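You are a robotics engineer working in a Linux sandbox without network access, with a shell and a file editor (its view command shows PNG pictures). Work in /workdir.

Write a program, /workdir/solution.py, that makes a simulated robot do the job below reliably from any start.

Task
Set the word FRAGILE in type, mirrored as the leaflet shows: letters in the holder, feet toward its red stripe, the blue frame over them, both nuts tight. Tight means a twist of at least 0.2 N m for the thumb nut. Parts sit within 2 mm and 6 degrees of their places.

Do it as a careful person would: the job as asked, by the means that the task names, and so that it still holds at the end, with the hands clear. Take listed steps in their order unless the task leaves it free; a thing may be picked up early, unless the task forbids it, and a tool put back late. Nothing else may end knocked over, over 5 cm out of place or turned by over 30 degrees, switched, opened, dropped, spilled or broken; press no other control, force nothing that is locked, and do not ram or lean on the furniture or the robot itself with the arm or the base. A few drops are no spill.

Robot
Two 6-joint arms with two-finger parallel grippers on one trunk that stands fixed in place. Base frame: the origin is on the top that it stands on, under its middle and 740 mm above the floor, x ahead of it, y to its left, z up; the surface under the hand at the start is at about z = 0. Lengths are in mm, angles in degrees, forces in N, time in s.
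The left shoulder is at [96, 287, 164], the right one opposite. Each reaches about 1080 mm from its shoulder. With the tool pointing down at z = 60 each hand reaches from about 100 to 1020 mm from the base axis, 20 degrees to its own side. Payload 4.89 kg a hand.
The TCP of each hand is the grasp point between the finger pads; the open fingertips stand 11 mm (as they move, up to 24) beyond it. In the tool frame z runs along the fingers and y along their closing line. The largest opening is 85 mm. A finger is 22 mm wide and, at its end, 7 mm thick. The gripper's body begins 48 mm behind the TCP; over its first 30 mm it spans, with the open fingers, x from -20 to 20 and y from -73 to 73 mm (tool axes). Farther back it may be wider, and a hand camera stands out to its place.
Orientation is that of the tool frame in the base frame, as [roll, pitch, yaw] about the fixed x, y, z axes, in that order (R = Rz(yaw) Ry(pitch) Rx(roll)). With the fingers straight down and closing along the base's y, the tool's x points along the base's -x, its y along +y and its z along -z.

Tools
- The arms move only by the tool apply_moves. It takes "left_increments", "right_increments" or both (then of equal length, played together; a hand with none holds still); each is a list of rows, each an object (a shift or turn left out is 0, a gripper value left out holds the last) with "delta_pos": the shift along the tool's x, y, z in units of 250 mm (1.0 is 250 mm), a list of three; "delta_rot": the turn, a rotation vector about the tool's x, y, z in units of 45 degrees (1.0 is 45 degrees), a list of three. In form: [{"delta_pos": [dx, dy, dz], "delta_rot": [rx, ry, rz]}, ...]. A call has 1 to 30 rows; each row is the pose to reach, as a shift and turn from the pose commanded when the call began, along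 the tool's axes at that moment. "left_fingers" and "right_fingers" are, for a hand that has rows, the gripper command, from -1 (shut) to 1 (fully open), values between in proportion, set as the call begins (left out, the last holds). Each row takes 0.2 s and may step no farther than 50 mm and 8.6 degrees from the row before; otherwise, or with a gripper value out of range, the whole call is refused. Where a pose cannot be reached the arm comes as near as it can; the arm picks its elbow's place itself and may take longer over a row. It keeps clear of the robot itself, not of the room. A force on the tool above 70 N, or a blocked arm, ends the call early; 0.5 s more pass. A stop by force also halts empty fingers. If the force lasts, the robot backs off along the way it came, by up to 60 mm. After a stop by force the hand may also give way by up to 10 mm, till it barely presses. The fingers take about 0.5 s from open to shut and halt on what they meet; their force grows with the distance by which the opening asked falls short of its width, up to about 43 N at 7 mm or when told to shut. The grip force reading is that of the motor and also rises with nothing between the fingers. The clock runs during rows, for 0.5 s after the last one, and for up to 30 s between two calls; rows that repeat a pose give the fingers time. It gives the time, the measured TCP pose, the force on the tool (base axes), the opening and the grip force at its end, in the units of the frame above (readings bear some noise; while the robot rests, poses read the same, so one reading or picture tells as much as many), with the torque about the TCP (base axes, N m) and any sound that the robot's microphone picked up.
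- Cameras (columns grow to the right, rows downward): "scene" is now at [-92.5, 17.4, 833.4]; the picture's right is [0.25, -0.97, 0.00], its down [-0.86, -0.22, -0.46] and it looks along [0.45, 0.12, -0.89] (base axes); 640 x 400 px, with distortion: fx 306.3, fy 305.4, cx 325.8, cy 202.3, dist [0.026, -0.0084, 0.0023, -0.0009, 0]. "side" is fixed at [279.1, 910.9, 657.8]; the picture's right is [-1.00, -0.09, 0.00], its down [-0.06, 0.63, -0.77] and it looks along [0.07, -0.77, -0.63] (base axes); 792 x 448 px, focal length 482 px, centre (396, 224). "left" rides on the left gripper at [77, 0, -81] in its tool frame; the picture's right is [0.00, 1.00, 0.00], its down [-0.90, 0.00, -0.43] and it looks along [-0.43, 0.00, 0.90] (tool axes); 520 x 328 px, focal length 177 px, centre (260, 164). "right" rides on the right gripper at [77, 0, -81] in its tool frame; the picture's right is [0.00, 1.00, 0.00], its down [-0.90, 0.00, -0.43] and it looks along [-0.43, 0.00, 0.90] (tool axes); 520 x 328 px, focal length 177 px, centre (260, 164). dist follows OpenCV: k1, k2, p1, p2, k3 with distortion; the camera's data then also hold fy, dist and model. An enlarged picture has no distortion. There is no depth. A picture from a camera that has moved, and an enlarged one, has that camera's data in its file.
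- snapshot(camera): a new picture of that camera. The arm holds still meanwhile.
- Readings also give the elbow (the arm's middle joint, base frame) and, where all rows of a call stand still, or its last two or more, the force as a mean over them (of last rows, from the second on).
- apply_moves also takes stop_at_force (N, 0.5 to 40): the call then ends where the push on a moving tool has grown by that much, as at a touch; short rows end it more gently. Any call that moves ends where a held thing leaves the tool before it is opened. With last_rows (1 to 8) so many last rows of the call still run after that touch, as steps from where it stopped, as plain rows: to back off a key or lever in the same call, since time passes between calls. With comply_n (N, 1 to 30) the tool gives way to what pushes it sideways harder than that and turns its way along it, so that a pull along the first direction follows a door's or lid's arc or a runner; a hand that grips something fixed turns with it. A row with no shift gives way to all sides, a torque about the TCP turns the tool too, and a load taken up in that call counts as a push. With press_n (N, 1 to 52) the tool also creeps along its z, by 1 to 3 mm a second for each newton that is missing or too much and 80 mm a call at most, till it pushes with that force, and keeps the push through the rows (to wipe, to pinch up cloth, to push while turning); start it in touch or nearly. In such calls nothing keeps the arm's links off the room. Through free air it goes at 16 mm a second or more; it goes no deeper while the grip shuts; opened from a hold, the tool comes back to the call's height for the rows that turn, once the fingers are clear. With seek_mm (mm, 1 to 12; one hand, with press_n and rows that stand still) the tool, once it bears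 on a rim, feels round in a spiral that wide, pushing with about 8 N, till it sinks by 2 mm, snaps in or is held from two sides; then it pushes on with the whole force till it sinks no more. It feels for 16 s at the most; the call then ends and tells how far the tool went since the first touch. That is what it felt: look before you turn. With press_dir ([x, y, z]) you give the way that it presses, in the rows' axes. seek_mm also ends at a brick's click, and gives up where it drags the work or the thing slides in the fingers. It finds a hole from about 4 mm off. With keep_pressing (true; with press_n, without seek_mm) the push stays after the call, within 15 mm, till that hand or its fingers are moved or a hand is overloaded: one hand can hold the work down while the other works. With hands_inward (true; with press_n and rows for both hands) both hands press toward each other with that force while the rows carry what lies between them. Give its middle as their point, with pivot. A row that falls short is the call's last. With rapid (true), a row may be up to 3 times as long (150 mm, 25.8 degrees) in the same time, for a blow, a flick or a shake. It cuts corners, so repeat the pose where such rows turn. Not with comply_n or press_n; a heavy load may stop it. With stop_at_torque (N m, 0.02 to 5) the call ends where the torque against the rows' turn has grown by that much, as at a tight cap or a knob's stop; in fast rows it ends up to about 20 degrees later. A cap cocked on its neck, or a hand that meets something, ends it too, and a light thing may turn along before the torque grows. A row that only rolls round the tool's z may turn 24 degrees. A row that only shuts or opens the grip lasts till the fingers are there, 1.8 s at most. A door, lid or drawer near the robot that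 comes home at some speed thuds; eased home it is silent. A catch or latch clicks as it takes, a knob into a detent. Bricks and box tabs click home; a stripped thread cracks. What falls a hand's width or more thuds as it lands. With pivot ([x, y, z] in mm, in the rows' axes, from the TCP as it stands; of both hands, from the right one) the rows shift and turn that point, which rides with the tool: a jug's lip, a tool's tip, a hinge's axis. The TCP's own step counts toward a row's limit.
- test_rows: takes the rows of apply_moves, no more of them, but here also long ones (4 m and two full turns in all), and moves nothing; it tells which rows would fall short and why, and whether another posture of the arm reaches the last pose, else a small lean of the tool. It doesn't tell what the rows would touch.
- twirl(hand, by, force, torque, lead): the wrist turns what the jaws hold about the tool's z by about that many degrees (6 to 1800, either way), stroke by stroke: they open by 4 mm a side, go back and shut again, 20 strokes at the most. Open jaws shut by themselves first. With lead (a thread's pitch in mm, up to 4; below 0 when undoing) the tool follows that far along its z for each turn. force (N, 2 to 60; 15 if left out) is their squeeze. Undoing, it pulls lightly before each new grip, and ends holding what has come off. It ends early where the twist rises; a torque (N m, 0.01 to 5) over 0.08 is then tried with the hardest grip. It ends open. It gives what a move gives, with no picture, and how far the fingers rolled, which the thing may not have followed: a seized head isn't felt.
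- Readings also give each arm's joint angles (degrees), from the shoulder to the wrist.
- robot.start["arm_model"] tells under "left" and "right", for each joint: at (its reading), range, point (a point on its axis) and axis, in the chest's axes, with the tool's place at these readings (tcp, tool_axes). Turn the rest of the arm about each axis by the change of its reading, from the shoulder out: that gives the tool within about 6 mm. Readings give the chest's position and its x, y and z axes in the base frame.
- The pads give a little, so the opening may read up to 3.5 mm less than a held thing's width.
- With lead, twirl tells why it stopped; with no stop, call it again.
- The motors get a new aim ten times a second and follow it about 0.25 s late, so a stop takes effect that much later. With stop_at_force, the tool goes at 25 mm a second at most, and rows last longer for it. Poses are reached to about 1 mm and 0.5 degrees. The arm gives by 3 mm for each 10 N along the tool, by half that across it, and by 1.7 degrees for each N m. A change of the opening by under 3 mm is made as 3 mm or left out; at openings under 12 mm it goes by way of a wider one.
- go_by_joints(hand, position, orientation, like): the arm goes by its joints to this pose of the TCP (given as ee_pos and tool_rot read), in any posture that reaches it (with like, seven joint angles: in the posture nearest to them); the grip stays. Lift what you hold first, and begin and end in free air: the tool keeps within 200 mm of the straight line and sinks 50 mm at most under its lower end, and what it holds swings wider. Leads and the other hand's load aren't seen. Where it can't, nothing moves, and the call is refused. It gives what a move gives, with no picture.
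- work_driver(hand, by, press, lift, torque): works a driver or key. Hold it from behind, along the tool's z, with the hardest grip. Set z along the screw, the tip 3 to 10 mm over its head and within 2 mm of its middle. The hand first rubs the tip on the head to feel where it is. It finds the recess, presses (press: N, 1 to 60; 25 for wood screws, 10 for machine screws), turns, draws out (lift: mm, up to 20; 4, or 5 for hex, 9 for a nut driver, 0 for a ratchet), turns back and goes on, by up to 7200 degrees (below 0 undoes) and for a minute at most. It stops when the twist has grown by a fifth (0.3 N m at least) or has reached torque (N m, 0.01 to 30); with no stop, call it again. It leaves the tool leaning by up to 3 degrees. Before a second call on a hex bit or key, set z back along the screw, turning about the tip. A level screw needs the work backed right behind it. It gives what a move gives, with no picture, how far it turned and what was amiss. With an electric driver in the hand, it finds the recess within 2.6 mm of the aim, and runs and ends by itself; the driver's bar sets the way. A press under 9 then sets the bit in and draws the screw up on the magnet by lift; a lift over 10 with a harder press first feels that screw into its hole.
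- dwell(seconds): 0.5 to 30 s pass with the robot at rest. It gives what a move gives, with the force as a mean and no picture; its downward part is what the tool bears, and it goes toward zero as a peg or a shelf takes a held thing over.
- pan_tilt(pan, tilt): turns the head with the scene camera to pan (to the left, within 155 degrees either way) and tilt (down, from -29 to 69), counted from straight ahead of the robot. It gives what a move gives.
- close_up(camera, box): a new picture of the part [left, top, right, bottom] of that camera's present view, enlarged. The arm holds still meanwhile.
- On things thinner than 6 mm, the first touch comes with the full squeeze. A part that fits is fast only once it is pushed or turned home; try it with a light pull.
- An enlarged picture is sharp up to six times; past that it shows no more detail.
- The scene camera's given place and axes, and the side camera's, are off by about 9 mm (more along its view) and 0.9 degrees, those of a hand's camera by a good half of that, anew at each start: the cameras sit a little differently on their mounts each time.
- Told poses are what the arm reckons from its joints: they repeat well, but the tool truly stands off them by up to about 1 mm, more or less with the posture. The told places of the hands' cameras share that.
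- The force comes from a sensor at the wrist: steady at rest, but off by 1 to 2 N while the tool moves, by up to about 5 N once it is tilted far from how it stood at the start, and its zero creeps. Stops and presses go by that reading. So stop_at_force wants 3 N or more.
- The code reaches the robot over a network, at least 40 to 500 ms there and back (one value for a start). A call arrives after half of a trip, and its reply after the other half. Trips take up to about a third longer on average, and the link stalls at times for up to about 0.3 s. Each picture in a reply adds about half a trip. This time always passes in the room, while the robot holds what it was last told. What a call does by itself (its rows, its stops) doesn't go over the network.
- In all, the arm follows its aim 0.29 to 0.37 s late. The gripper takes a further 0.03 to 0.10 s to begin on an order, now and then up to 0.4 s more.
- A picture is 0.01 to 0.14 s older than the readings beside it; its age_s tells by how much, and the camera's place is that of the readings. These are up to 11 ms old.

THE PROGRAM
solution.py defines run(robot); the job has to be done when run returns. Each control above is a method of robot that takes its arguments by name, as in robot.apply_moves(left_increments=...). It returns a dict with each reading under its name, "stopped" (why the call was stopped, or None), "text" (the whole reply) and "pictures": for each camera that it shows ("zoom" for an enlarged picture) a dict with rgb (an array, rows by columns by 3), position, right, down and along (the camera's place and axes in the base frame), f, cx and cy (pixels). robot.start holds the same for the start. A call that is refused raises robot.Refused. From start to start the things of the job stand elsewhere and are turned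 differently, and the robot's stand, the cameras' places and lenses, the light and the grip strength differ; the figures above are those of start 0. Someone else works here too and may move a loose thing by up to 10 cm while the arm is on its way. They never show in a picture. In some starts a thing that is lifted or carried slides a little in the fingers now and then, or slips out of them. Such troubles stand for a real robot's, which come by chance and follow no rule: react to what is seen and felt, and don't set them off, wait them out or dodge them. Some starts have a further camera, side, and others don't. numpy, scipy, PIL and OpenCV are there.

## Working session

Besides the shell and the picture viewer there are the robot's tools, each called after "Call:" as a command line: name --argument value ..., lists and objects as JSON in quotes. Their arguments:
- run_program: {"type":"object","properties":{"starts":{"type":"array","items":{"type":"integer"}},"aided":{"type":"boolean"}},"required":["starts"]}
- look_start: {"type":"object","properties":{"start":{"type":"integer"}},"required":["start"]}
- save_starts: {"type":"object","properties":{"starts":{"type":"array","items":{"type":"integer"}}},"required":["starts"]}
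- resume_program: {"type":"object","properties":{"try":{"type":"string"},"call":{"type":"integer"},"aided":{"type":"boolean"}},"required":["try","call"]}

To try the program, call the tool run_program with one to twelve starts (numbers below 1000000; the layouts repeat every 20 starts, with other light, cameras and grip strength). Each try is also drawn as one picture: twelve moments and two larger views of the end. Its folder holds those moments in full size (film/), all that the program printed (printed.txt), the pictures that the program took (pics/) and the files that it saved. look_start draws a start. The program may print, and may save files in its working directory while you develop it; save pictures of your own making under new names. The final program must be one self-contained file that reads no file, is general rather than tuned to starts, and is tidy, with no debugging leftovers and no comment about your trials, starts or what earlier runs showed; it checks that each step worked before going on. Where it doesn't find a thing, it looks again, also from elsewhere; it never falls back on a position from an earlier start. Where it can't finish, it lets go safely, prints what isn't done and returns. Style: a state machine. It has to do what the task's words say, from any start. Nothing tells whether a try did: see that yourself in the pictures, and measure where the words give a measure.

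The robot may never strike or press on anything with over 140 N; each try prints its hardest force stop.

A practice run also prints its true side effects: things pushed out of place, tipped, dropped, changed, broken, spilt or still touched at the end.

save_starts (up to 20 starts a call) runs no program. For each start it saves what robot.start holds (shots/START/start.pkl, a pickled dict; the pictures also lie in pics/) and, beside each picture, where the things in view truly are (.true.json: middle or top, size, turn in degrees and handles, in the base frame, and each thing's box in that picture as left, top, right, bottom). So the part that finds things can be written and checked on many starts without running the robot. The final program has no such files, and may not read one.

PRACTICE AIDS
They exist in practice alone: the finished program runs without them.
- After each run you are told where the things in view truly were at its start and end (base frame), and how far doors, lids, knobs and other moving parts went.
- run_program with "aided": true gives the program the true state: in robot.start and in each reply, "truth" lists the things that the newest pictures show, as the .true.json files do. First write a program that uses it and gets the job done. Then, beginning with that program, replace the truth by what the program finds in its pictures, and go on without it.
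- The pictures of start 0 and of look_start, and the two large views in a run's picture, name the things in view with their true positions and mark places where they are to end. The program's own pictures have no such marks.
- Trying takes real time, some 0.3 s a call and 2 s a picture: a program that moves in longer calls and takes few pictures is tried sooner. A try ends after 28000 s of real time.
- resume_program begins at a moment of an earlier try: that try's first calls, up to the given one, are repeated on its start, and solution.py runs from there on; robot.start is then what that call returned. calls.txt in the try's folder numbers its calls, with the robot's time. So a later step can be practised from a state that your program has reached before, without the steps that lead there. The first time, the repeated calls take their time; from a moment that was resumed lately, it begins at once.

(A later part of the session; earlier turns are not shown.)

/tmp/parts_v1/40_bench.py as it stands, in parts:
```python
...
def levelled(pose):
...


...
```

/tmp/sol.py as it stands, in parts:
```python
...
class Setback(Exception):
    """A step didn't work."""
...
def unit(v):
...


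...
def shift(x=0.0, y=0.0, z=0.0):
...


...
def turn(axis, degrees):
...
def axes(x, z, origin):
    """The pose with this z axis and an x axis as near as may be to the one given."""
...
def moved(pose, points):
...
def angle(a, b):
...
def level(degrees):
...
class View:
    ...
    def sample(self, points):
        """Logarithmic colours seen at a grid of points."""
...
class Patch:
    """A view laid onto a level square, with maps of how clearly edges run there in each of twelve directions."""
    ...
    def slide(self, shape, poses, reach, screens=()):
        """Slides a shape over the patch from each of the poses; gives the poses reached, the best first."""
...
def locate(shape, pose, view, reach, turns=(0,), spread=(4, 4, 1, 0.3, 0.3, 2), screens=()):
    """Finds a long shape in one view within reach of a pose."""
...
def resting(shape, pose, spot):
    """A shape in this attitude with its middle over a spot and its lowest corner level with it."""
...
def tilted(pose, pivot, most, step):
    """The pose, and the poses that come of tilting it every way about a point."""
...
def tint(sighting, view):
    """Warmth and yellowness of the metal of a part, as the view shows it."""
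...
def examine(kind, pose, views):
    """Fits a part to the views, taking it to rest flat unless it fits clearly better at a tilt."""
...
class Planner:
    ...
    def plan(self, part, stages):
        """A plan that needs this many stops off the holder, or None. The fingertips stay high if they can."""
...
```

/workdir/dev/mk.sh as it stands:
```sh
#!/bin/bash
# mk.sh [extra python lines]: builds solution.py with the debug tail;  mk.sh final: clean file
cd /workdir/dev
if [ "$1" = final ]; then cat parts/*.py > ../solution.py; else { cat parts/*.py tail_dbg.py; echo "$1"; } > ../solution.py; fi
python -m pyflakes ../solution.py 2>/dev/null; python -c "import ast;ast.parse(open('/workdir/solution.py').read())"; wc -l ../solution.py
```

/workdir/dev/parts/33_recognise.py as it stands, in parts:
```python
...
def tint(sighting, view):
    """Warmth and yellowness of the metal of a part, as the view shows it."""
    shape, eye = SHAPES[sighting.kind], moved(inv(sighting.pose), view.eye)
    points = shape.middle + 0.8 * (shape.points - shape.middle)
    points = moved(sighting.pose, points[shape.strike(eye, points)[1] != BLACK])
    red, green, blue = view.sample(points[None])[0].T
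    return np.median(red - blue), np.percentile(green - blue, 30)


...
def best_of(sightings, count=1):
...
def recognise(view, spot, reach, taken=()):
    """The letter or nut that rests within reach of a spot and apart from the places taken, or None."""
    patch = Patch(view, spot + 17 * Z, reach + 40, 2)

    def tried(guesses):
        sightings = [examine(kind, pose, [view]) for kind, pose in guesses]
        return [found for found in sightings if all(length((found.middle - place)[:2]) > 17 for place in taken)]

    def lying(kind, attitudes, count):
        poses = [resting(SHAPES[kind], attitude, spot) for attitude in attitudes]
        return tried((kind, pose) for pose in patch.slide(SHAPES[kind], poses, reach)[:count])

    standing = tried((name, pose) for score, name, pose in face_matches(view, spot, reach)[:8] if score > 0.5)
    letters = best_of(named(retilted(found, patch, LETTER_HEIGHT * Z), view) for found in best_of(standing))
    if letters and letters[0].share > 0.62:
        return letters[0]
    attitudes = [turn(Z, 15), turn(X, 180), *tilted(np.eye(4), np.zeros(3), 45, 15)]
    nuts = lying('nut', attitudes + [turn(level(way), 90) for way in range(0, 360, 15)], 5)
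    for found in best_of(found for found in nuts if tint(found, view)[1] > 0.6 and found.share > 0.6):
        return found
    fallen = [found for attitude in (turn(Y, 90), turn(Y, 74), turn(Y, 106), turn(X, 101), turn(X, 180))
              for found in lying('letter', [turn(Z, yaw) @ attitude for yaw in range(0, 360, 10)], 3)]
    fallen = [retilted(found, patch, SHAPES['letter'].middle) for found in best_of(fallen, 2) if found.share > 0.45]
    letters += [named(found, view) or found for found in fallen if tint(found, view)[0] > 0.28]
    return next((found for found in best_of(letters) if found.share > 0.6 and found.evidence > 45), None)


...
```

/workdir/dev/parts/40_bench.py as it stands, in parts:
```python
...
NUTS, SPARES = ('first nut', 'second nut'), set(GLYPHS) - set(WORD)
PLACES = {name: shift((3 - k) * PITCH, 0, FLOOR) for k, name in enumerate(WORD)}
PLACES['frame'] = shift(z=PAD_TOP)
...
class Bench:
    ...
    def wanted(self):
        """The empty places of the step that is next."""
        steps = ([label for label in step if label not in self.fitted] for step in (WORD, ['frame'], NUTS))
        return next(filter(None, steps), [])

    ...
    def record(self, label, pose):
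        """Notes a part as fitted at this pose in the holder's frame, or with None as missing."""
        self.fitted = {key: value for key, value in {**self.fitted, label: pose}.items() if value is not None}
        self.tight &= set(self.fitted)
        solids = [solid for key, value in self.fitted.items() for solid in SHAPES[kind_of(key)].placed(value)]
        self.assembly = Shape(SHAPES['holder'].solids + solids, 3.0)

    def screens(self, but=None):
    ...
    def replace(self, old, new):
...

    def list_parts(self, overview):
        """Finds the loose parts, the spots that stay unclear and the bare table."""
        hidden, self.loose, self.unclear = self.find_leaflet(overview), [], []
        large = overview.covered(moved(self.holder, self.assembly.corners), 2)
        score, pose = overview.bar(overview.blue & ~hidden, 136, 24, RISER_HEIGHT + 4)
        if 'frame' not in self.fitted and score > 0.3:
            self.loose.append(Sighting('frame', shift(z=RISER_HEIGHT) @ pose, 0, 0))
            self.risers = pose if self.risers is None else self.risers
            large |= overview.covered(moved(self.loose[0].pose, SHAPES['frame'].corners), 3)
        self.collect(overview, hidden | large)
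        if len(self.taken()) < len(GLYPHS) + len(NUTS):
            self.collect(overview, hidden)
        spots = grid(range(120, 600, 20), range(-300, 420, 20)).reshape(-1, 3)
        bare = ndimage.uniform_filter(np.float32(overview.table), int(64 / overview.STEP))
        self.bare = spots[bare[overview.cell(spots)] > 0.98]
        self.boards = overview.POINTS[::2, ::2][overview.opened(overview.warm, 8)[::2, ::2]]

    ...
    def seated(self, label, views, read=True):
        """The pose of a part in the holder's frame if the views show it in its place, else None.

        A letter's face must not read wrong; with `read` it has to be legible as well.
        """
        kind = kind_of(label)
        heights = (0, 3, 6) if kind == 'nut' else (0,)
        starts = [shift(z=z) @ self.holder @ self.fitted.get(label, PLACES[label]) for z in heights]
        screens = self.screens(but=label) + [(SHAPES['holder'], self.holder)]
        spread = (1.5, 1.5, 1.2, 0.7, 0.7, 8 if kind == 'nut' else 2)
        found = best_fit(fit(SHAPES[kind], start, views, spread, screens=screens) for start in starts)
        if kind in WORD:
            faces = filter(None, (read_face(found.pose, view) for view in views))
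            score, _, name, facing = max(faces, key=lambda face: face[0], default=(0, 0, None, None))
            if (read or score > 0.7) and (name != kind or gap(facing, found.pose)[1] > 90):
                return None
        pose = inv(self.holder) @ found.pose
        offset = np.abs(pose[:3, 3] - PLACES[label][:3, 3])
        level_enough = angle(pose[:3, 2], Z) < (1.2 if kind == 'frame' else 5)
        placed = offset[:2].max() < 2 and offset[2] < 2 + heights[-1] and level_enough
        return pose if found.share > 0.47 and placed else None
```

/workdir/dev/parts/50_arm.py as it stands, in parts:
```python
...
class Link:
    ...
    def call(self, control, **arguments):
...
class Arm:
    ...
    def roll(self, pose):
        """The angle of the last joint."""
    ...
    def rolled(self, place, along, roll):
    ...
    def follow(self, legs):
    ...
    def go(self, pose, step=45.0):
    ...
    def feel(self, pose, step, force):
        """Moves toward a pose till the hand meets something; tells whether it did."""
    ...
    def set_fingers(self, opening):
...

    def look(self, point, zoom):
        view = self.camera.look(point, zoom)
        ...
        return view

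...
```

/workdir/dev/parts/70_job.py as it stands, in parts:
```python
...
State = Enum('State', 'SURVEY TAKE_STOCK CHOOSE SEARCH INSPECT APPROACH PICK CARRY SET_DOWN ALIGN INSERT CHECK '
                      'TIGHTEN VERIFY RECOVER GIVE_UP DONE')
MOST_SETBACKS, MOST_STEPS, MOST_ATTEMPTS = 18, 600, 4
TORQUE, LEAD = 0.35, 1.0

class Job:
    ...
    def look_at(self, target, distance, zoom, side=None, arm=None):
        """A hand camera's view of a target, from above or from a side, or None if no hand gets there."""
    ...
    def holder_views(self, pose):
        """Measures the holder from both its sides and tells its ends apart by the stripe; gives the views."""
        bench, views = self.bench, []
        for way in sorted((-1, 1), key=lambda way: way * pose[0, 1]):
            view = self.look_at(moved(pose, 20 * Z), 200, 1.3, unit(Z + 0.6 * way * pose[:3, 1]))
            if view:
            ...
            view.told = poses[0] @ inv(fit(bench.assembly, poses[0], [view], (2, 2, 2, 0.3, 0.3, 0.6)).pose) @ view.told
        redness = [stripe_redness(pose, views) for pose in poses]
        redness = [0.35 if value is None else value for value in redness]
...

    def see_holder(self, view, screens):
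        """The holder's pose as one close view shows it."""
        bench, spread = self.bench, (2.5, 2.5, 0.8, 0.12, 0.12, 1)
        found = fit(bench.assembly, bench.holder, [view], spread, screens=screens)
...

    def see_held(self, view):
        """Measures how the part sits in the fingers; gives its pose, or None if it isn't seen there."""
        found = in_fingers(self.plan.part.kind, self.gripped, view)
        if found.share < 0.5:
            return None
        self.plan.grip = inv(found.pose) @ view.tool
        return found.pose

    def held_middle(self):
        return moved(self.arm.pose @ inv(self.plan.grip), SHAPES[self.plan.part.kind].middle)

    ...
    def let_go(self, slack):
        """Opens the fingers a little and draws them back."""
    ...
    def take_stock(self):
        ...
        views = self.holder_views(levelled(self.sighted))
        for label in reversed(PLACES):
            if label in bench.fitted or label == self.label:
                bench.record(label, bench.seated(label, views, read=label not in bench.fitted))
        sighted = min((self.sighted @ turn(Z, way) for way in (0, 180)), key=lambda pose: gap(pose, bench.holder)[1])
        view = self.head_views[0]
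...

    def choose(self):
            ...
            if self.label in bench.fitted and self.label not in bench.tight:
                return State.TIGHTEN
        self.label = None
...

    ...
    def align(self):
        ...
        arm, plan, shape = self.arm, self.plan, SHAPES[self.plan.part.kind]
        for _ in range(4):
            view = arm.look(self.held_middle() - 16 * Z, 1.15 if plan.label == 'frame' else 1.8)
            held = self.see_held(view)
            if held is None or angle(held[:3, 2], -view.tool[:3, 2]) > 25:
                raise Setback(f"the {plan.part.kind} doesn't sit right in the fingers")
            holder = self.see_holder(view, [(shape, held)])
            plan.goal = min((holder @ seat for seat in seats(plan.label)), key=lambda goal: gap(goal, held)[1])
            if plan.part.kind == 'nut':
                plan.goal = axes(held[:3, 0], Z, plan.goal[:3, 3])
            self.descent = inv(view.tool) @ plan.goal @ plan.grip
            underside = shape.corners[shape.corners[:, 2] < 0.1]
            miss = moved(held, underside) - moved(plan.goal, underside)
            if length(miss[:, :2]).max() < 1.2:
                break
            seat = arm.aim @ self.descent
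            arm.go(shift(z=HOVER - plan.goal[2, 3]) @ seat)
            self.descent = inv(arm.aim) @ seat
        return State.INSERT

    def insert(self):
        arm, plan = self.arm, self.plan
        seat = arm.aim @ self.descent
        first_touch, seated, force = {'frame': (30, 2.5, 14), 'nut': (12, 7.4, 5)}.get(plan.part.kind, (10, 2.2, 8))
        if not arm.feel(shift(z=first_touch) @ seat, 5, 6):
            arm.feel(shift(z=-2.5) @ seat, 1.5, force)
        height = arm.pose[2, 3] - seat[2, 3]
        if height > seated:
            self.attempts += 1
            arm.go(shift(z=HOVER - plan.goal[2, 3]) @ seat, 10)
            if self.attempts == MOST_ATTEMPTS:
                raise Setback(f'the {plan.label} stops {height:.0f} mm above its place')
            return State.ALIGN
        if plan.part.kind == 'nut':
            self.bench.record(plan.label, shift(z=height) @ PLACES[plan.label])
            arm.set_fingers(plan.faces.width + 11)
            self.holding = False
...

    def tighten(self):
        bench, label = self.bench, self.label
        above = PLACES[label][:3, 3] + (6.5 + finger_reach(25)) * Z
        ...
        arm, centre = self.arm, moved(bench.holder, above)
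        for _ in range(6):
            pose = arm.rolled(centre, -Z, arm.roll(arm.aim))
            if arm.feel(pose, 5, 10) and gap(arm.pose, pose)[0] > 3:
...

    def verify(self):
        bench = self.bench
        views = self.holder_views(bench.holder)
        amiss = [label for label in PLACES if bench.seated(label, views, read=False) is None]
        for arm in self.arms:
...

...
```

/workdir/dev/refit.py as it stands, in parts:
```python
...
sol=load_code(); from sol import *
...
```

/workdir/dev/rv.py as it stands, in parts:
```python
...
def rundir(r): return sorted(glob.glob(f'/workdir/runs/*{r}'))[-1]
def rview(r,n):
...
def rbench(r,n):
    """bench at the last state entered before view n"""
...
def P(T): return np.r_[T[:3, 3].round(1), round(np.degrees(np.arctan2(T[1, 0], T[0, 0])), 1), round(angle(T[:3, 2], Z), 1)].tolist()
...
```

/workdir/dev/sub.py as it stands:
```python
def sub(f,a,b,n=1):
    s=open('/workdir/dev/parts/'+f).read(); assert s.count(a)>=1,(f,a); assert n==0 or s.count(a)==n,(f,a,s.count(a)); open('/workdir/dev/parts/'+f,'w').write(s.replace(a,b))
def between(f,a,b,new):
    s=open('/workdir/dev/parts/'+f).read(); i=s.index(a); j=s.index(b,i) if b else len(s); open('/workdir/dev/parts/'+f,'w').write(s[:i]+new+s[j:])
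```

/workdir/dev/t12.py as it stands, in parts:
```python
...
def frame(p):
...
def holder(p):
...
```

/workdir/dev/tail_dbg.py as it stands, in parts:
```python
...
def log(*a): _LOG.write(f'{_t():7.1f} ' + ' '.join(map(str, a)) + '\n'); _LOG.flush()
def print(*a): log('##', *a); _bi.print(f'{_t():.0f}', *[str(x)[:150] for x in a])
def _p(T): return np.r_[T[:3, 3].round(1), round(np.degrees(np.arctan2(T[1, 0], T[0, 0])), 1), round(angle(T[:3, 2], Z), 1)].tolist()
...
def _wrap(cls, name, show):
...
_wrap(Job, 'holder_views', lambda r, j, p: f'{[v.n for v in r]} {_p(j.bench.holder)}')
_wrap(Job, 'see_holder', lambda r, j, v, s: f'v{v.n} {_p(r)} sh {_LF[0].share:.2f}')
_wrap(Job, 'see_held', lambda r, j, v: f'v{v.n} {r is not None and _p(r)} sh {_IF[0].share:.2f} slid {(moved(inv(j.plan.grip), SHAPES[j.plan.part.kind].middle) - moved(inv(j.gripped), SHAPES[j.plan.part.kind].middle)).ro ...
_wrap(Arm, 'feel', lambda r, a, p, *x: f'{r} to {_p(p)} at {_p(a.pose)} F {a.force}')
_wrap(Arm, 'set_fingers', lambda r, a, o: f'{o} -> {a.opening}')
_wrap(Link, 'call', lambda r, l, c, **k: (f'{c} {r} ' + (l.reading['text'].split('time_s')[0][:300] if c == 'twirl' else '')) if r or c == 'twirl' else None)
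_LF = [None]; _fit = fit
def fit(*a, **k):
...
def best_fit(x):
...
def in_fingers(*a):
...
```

```bash
cd /workdir/dev; cp -r parts /tmp/parts_v2
python - <<'EOF'
from sub import *
# glare
sub('33_recognise.py',"""    return np.median(red - blue), np.percentile(green - blue, 30)
""","""    glare = np.minimum(red, green) > np.log(250)
    return np.median(red - blue), np.percentile(green - blue + glare, 30)
""")
sub('33_recognise.py','''"""Warmth and yellowness of the metal of a part, as the view shows it."""''','''"""Warmth and yellowness of the metal of a part, as the view shows it; only polished brass glares."""''')
# bench
sub('40_bench.py',"""PLACES = {name""","""STEPS = WORD, ['frame'], NUTS
PLACES = {name""")
sub('40_bench.py',"for step in (WORD, ['frame'], NUTS))","for step in STEPS)")
sub('40_bench.py','''        """Notes a part as fitted at this pose in the holder's frame, or with None as missing."""
''','''        """Notes a part as fitted near this pose in the holder's frame, or with None as missing."""
        if pose is not None:
            play = (0, 0, 8 * (label not in self.tight)) if label in NUTS else (0.7, 0.7, 0)
            place = PLACES[label][:3, 3]
            pose = axes(pose[:3, 0], Z, np.clip(pose[:3, 3], place - np.multiply(play, (1, 1, 0)), place + play))
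''')
between('40_bench.py',"        heights = (0, 3, 6) if kind","        screens = self.screens(but","""        shape, place = SHAPES[kind], self.holder @ PLACES[label]
        starts = [place @ shift(z=z) @ turn(Z, way) for z in (0, 3, 6) for way in (0, 15)] if kind == 'nut' else [place]
""")
sub('40_bench.py',"found = best_fit(fit(SHAPES[kind], start, views, spread, screens=screens) for start in starts)","found = best_fit(fit(shape, start, views, spread, screens=screens) for start in starts)")
between('40_bench.py',"        pose = inv(self.holder) @ found.pose\n",None,"""        ends = shape.middle + np.outer((-1, 1), X) * (100 if kind == 'frame' else 0)
        offset = np.abs(moved(inv(place) @ found.pose, ends) - ends).max(0)
        placed = all(offset < (2, 2, 8 if kind == 'nut' else 2.5)) and angle(found.pose[:3, 2], Z) < 5
        return inv(self.holder) @ found.pose if found.share > 0.47 and placed else None


""")
# job
between('70_job.py',"        bench, views = self.bench, []\n        for way in sorted((-1, 1)","        redness = [stripe","""        bench, views, sights = self.bench, [], []
        for way in sorted((-1, 1), key=lambda way: way * pose[0, 1]):
            view = self.look_at(moved(pose, 20 * Z), 200, 1.3, unit(Z + 0.6 * way * pose[:3, 1]))
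            found = view and bench.find_holder(pose, view)
            if found:
                pose = levelled(found)
                views.append(view)
                sights.append(found)
        if not views:
            raise Setback("the holder wasn't found")
        poses = [levelled(np.mean(sights, 0)) @ turn(Z, way) for way in (0, 180)]
        for view, sight in zip(views, sights):
            view.told = poses[0] @ inv(sight) @ view.told
""".replace("            found = view and bench.find_holder(pose, view)\n            if found:\n                pose = levelled(found)\n                views.append(view)\n                sights.append(found)\n","            found = view and bench.find_holder(pose, view)\n            if found:\n                pose = levelled(found.pose)\n                views.append(view)\n                sights.append(found.pose)\n"))
between('70_job.py',"        bench, spread = self.bench, (2.5, 2.5, 0.8","    def see_held","""        found = self.bench.find_holder(self.bench.holder, view, screens)
        if found is None:
            raise Setback("the holder isn't where it was")
        self.bench.holder = levelled(found.pose)
        return found.pose

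""")
sub('40_bench.py',"    def list_parts(self, overview):",'''    def find_holder(self, pose, view, screens=()):
        """The fit of the holder, with all that is fitted to it, to a close view, or None."""
        spread = (2.5, 2.5, 1, 0.2, 0.2, 1)
        found = best_fit([fit(self.assembly, pose, [view], spread, screens=screens),
                          locate(self.assembly, pose, view, 6, (-1, 0, 1), spread, screens)])
        if found.share < 0.6:
            wider = locate(self.assembly, pose, view, 40, range(-6, 7, 2), spread, screens)
            found = wider if wider.share > found.share + 0.08 else found
        return found if found.share > 0.38 else None

    def list_parts(self, overview):''')
sub('70_job.py',"""        for label in reversed(PLACES):
            if label in bench.fitted or label == self.label:
                bench.record(label, bench.seated(label, views, read=label not in bench.fitted))
""","""        labels = [*bench.fitted, *bench.wanted]
        for step in reversed(STEPS):
            for label in (label for label in step if label in labels):
                bench.record(label, self.seen_in_place(label, views))
            if any(label in bench.fitted for label in step):
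                break    # what lies under a fitted part can't have left
""")
sub('70_job.py',"    def held_middle(self):",'''    def seen_in_place(self, label, views):
        """A part's pose in the holder's frame, or None; one that should be there gets a second, closer look."""
        bench = self.bench
        pose = bench.seated(label, views, read=label not in bench.fitted)
        if pose is None and label in bench.fitted:
            view = self.look_at(moved(bench.holder @ PLACES[label], 10 * Z), 190, 1.1 if label == 'frame' else 1.8)
            if view:
                self.see_holder(view, [])
                pose = bench.seated(label, [view], read=False)
        return pose

    def held_middle(self):''')
sub('70_job.py',"amiss = [label for label in PLACES if bench.seated(label, views, read=False) is None]","amiss = [label for label in PLACES if self.seen_in_place(label, views) is None]")
sub('70_job.py',"""        self.plan.grip = inv(found.pose) @ view.tool
        return found.pose
""","""        pose = shift(*unit(view.eye - found.pose[:3, 3]) * (0.3 if kind == 'nut' else 1.1)) @ found.pose
        self.plan.grip = inv(pose) @ view.tool    # from so near, a part seems a little farther off than it is
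        return pose
""")
sub('70_job.py',"        found = in_fingers(self.plan.part.kind, self.gripped, view)\n","        kind = self.plan.part.kind\n        found = in_fingers(kind, self.gripped, view)\n")
# tightening
sub('70_job.py',"""'TIGHTEN VERIFY""","""'RUN_DOWN TIGHTEN VERIFY""")
sub('70_job.py',"TORQUE, LEAD = 0.35, 1.0","LEAD = 1.0                                         # of the studs' thread\nSEAT_TORQUE, TORQUE, LEAST_TORQUE = 0.3, 0.28, 0.23    # N m: while spinning; at rest, aimed for and accepted")
sub('70_job.py',"return State.TIGHTEN","return State.RUN_DOWN",2)
sub('70_job.py',"    def tighten(self):\n",'    def run_down(self):\n        """Spins a nut down its stud till it bears on the frame."""\n')
between('70_job.py',"        for _ in range(6):\n            pose = arm.rolled(centre","    def verify",'''        for _ in range(4):
            pose = arm.rolled(centre, -Z, arm.roll(arm.aim))
            if arm.feel(pose, 5, 10) and gap(arm.pose, pose)[0] > 3:
                raise Setback(f'the fingers met something at the {label}')
            stopped = self.link.call('twirl', hand=arm.name, by=1800, lead=LEAD, torque=SEAT_TORQUE)
            arm.aim = arm.pose
            centre[:2] = arm.pose[:2, 3]
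            if stopped:
                break
        if arm.opening < 20:
            raise Setback(f"the {label} isn't between the fingers")
        return State.TIGHTEN

    def tighten(self):
        """Turns the nut on slowly. Its thread drags while it turns, so only the twist that stays at rest counts."""
        arm, bench, label = self.arm, self.bench, self.label
        if arm.roll(arm.aim) > 70:
            arm.go(arm.aim @ turn(Z, -120))
        zero, most = arm.resting_torque(3), 0.0
        arm.set_fingers(0)
        for _ in range(18):
            arm.follow([[arm.aim @ turn(Z, way) for way in np.linspace(0, 5, 41)[1:]]])
            most = max(most, arm.resting_torque(8) - zero)
            if most > TORQUE:
                break
        nut = inv(bench.holder) @ arm.pose @ turn(Z, 15)
        self.let_go(12)
        if most < LEAST_TORQUE:
            raise Setback(f'the {label} holds only {most:.2f} N m')
        print(f'The {label} holds {most:.2f} N m.')
        bench.tight.add(label)
        bench.record(label, nut)
        return State.CHOOSE

''')
sub('50_arm.py',"    def look(self, point, zoom):",'''    def resting_torque(self, count):
        """The mean of so many readings of the torque about the vertical, once the hand has come to rest."""
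        torques = []
        for _ in range(count + 1):
            self.link.call('dwell', seconds=0.5)
            torques.append(self.link.reading[self.name + '_moment'][2])
        return np.mean(torques[1:])

    def look(self, point, zoom):''')
s=open('tail_dbg.py').read()
s=s.replace("_wrap(Arm, 'set_fingers'","_wrap(Arm, 'resting_torque', lambda r, a, n: f'{r:.3f} w {a.opening} roll {a.roll(a.pose):.0f}')\n_wrap(Bench, 'find_holder', lambda r, b, p, v, *a: f'v{v.n} {r and (_p(r.pose), round(float(r.share), 2))}')\n_wrap(Arm, 'set_fingers'")
s=s.replace("""_wrap(Job, 'see_holder', lambda r, j, v, s: f'v{v.n} {_p(r)} sh {_LF[0].share:.2f}')\n""","")
s=s.replace("l.reading['text'].split('time_s')[0][:300]","' '.join(x for x in l.reading['text'].splitlines() if x.startswith(('fingers r', 'strokes')))")
open('tail_dbg.py','w').write(s)
EOF
./mk.sh; export OMP_NUM_THREADS=1; cat > t29.py <<'EOF'
# replays holder views + seated checks of logged runs with the present code
from rv import *
import re
for r in sys.argv[1:]:
    L=open(rundir(r)+'/log.txt').read()
    for m in list(re.finditer(r'holder_views \[(\d+), (\d+)\]',L))[:7]:
        ns=[int(m[1]),int(m[2])]; B=rbench(r,ns[0]); 
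        if B.holder is None: B.holder=rbench(r,ns[1]+1).holder
        vs=[rview(r,n) for n in ns]; t=time.time(); fs=[B.find_holder(B.holder,v) for v in vs]; t=time.time()-t
        B.holder=levelled(np.mean([f.pose for f in fs],0))
        for v,f in zip(vs,fs): v.told=B.holder@inv(f.pose)@v.told
        out=[]
        for l in PLACES:
            got=[]; ob=sol.best_fit; sol.best_fit=lambda x:(got.append(ob(x)),got[-1])[1]
            p=B.seated(l,vs,read=l not in B.fitted); sol.best_fit=ob
            out.append(f"{l[:3]}{'*' if l in B.fitted else ''}{'+' if p is not None else '-'}{got[0].share:.2f}"+(f'/{p[2,3]:.1f}' if p is not None and l in NUTS else ''))
        print(r[-3:],ns,[round(float(f.share),2) for f in fs],f'{gap(fs[0].pose,fs[1].pose)[0]:.1f}',' '.join(out),f'{t:.1f}s')
v=rview('019_start160',63); print(recognise(v,np.array([338,-230,3.]),14))
v=rview('019_start164',88); print(recognise(v,np.array([258,-144,31.]),14))
EOF
python t29.py 019_start160 019_start163 019_start164 019_start169
```

```text
1987 ../solution.py
160 [18, 19] [0.74, 0.8] 1.8 F-0.17 R-0.22 A-0.32 G-0.32 I-0.21 L-0.23 E-0.18 fra-0.24 fir-0.15 sec-0.22 0.4s
160 [80, 81] [0.67, 0.68] 1.2 F*+0.74 R*+0.72 A*+0.79 G*+0.78 I*+0.76 L*+0.76 E*+0.76 fra*+0.79 fir-0.15 sec-0.22 3.4s
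160 [102, 103] [0.67, 0.73] 2.0 F*+0.75 R*+0.72 A*+0.79 G*+0.77 I*+0.77 L*+0.76 E*+0.74 fra*+0.77 fir-0.15 sec+0.80/31.1 3.3s
160 [122, 123] [0.68, 0.72] 1.6 F*+0.72 R*+0.70 A*+0.80 G*+0.77 I*+0.77 L*+0.76 E*+0.76 fra*+0.82 fir-0.13 sec*+0.79/31.1 3.6s
160 [142, 143] [0.66, 0.72] 1.9 F*+0.72 R*+0.70 A*+0.80 G*+0.77 I*+0.76 L*+0.77 E*+0.76 fra*+0.81 fir-0.15 sec*+0.76/31.2 3.5s
160 [168, 169] [0.66, 0.73] 1.9 F*+0.74 R*+0.70 A*+0.80 G*+0.79 I*+0.76 L*+0.76 E*+0.75 fra*+0.79 fir+0.85/31.0 sec*+0.78/31.1 3.7s
160 [188, 189] [0.65, 0.71] 1.7 F*+0.75 R*+0.71 A*+0.79 G*+0.79 I*+0.76 L*+0.75 E*+0.75 fra*+0.81 fir*+0.87/31.1 sec*+0.79/31.2 3.9s
163 [22, 23] [0.71, 0.8] 0.5 F-0.16 R-0.22 A-0.28 G-0.34 I-0.26 L-0.17 E-0.17 fra-0.28 fir-0.16 sec-0.19 0.4s
163 [64, 65] [0.73, 0.75] 0.7 F*+0.73 R-0.24 A-0.29 G*+0.72 I-0.30 L*+0.77 E*+0.76 fra-0.26 fir-0.16 sec-0.18 1.3s
163 [93, 94] [0.73, 0.74] 0.5 F*+0.73 R-0.27 A-0.28 G*+0.71 I*+0.74 L*+0.77 E*+0.75 fra-0.27 fir-0.15 sec-0.17 1.5s
163 [144, 145] [0.72, 0.7] 0.6 F*+0.75 R*+0.72 A*+0.77 G*+0.78 I*+0.76 L*+0.77 E*+0.79 fra*+0.75 fir+0.84/31.0 sec-0.19 3.5s
163 [173, 174] [0.73, 0.72] 0.7 F*+0.75 R*+0.73 A*+0.75 G*+0.79 I*+0.76 L*+0.78 E*+0.78 fra*+0.76 fir*+0.85/31.0 sec+0.86/31.1 3.8s
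163 [177, 178] [0.75, 0.74] 0.6 F*+0.75 R*+0.75 A*+0.77 G*+0.79 I*+0.75 L*+0.77 E*+0.79 fra*+0.78 fir*+0.85/31.0 sec*+0.87/31.0 3.9s
164 [22, 23] [0.79, 0.82] 1.7 F-0.17 R-0.19 A-0.25 G-0.34 I-0.29 L-0.17 E-0.19 fra-0.25 fir-0.23 sec-0.18 0.4s
164 [86, 87] [0.69, 0.66] 1.3 F*+0.73 R*+0.69 A*+0.77 G*+0.76 I*+0.78 L*+0.75 E*+0.77 fra*+0.79 fir*+0.86/31.2 sec-0.15 3.8s
164 [109, 110] [0.72, 0.72] 2.0 F*+0.75 R*+0.68 A*+0.76 G*+0.74 I*+0.75 L*+0.78 E*+0.77 fra*+0.79 fir+0.78/31.0 sec-0.15 3.6s
164 [138, 139] [0.74, 0.73] 1.9 F*+0.77 R*+0.69 A*+0.74 G*+0.75 I*+0.75 L*+0.76 E*+0.77 fra*+0.80 fir+0.75/31.0 sec-0.15 3.5s
164 [166, 167] [0.72, 0.71] 2.0 F*+0.73 R*+0.67 A*+0.73 G*+0.74 I*+0.74 L*+0.79 E*+0.78 fra*+0.85 fir*+0.83/31.2 sec*+0.80/30.8 4.0s
164 [170, 171] [0.73, 0.72] 2.0 F*+0.74 R*+0.66 A*+0.73 G*+0.75 I*+0.75 L*+0.77 E*+0.77 fra*+0.86 fir*+0.84/31.1 sec*+0.82/30.9 3.9s
169 [22, 23] [0.7, 0.8] 2.3 F-0.17 R-0.14 A-0.24 G-0.28 I-0.18 L-0.16 E-0.16 fra-0.27 fir-0.11 sec-0.17 0.4s
169 [45, 46] [0.74, 0.77] 2.2 F-0.21 R-0.16 A-0.31 G-0.31 I-0.19 L-0.23 E-0.16 fra-0.25 fir-0.11 sec-0.18 0.4s
169 [114, 115] [0.63, 0.69] 2.4 F*+0.75 R*+0.71 A*+0.76 G*+0.78 I*+0.75 L*+0.76 E*+0.75 fra*+0.81 fir-0.12 sec*+0.78/31.0 3.6s
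169 [164, 165] [0.55, 0.55] 2.3 F*+0.66 R*+0.65 A*+0.64 G*+0.67 I*+0.63 L*+0.62 E*+0.65 fra+0.79 fir-0.13 sec*+0.81/31.0 5.6s
169 [210, 211] [0.54, 0.54] 2.3 F*+0.67 R*+0.61 A*+0.65 G*+0.67 I+0.63 L*+0.62 E*+0.66 fra+0.79 fir-0.14 sec*+0.79/31.0 4.9s
169 [257, 258] [0.55, 0.56] 2.3 F*+0.64 R*+0.63 A*+0.64 G*+0.67 I*+0.63 L*+0.64 E*+0.67 fra+0.82 fir-0.13 sec*+0.83/31.0 5.7s
169 [281, 282] [0.52, 0.53] 2.5 F*+0.63 R*+0.63 A*+0.64 G*+0.69 I+0.62 L*+0.56 E*+0.66 fra+0.79 fir-0.12 sec*+0.82/31.0 5.1s
None
None
```

```bash
cd /workdir/dev; export OMP_NUM_THREADS=1; cat > t30.py <<'EOF'
from rv import *
for r,n,spot in (('019_start160',63,(338,-230,3.)),('019_start164',88,(258,-144,31.)),('019_start160',82,(286,-220,3.))):
    v=rview(r,n); spot=np.array(spot); patch=Patch(v,spot+17*Z,54,2)
    att=[turn(Z, 15), turn(X, 180), *tilted(np.eye(4), np.zeros(3), 45, 15)]+[turn(level(way), 90) for way in range(0, 360, 15)]
    for p in patch.slide(SHAPES['nut'],[resting(SHAPES['nut'],a,spot) for a in att],14)[:5]:
        f=examine('nut',p,[v]); print(n,P(f.pose),round(f.share,2),round(f.evidence),np.round(tint(f,v),2))
    pts=moved(f.pose,np.array([[8*np.cos(a),8*np.sin(a),13] for a in range(6)])); print((np.exp(v.sample(pts[None])[0])-6).round())
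EOF
python t30.py
```

```text
63 [338.1, -228.9, 6.2, 10.0, 0.0] 0.92 69 [0.47 0.28]
63 [338.1, -228.9, 6.2, 7.3, 0.0] 0.94 65 [0.48 0.28]
63 [338.1, -228.9, 6.2, 7.0, 0.0] 0.94 65 [0.48 0.28]
63 [333.9, -221.3, 7.0, 6.2, 36.5] 0.6 22 [0.33 0.22]
63 [336.9, -222.0, 6.4, 1.8, 28.9] 0.54 13 [0.32 0.21]
[[254. 234. 180.]
 [255. 239. 202.]
 [254. 237. 196.]
 [255. 235. 182.]
 [254. 230. 161.]
 [254. 221. 126.]]
88 [258.4, -143.7, 31.1, 12.8, 0.7] 0.9 58 [0.66 0.4 ]
88 [258.5, -143.6, 30.9, 2.5, 1.0] 0.87 49 [0.65 0.41]
88 [259.8, -143.0, 31.5, 2.3, 8.9] 0.74 38 [0.69 0.44]
88 [257.0, -142.6, 31.4, 0.0, 10.2] 0.74 37 [0.6  0.38]
88 [258.2, -142.9, 31.1, 0.5, 5.2] 0.81 44 [0.64 0.4 ]
[[235. 200.  75.]
 [242. 213. 106.]
 [249. 225. 152.]
 [254. 231. 175.]
 [250. 225. 151.]
 [242. 214. 108.]]
82 [287.2, -221.1, 6.1, -0.4, 0.0] 0.9 66 [1.39 1.1 ]
82 [287.1, -221.6, 21.8, -0.2, 179.2] 0.66 35 [1.4  1.11]
82 [287.2, -221.1, 6.1, -0.6, 0.0] 0.89 64 [1.39 1.1 ]
82 [287.2, -221.1, 6.0, 21.2, 0.0] 0.88 58 [1.39 1.1 ]
82 [284.3, -229.1, 6.9, -2.9, 35.5] 0.63 23 [1.36 1.09]
[[149. 109.  33.]
 [158. 117.  35.]
 [173. 133.  40.]
 [181. 142.  43.]
 [167. 127.  37.]
 [150. 109.  32.]]
```

```bash
cd /workdir/dev; export OMP_NUM_THREADS=1; python - <<'EOF'
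from sub import *
sub('33_recognise.py',"""    glare = np.minimum(red, green) > np.log(250)
    return np.median(red - blue), np.percentile(green - blue + glare, 30)
""","""    return np.median(red - blue), np.percentile(green - blue, 30)
""")
sub('33_recognise.py','''as the view shows it; only polished brass glares."""''','''as the view shows it."""''')
sub('33_recognise.py',"""    for found in best_of(found for found in nuts if tint(found, view)[1] > 0.6 and found.share > 0.6):
        return found
""","""    for found in best_of(found for found in nuts if found.share > (0.6 if tint(found, view)[1] > 0.6 else 0.8)):
        return found    # glare can take the colour out of a nut, so a close match does without it
""")
EOF
./mk.sh; python t29.py; sed -i 's/see_holder v(\\d+) (\\\[.\*?\\\])/find_holder v(\\d+) \\((\\[.*?\\])/' t28.py; grep -n find_holder t28.py
```

```text
1986 ../solution.py
Sighting(kind='nut', pose=array([[   0.98474539,   -0.17400142,    0.00012836,  338.08166116],
       [   0.17400144,    0.98474538,   -0.00018182, -228.93216697],
       [  -0.00009476,    0.00020138,    0.99999998,    6.19642385],
       [   0.        ,    0.        ,    0.        ,    1.        ]]), share=np.float64(0.9249504497302816), evidence=np.float64(68.58457297359165), inspected=False)
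Sighting(kind='nut', pose=array([[   0.97513779,   -0.22158846,    0.00220297,  258.37486696],
       [   0.22159904,    0.97506986,   -0.0115168 , -143.71043387],
       [   0.00040394,    0.01171865,    0.99993125,   31.14068304],
       [   0.        ,    0.        ,    0.        ,    1.        ]]), share=np.float64(0.9026270113827652), evidence=np.float64(58.07217897183696), inspected=False)
10:        m=re.search(r'see_held v(\d+) (\[.*?\])',a); h=re.search(r'find_holder v(\d+) \((\[.*?\])',b)
```

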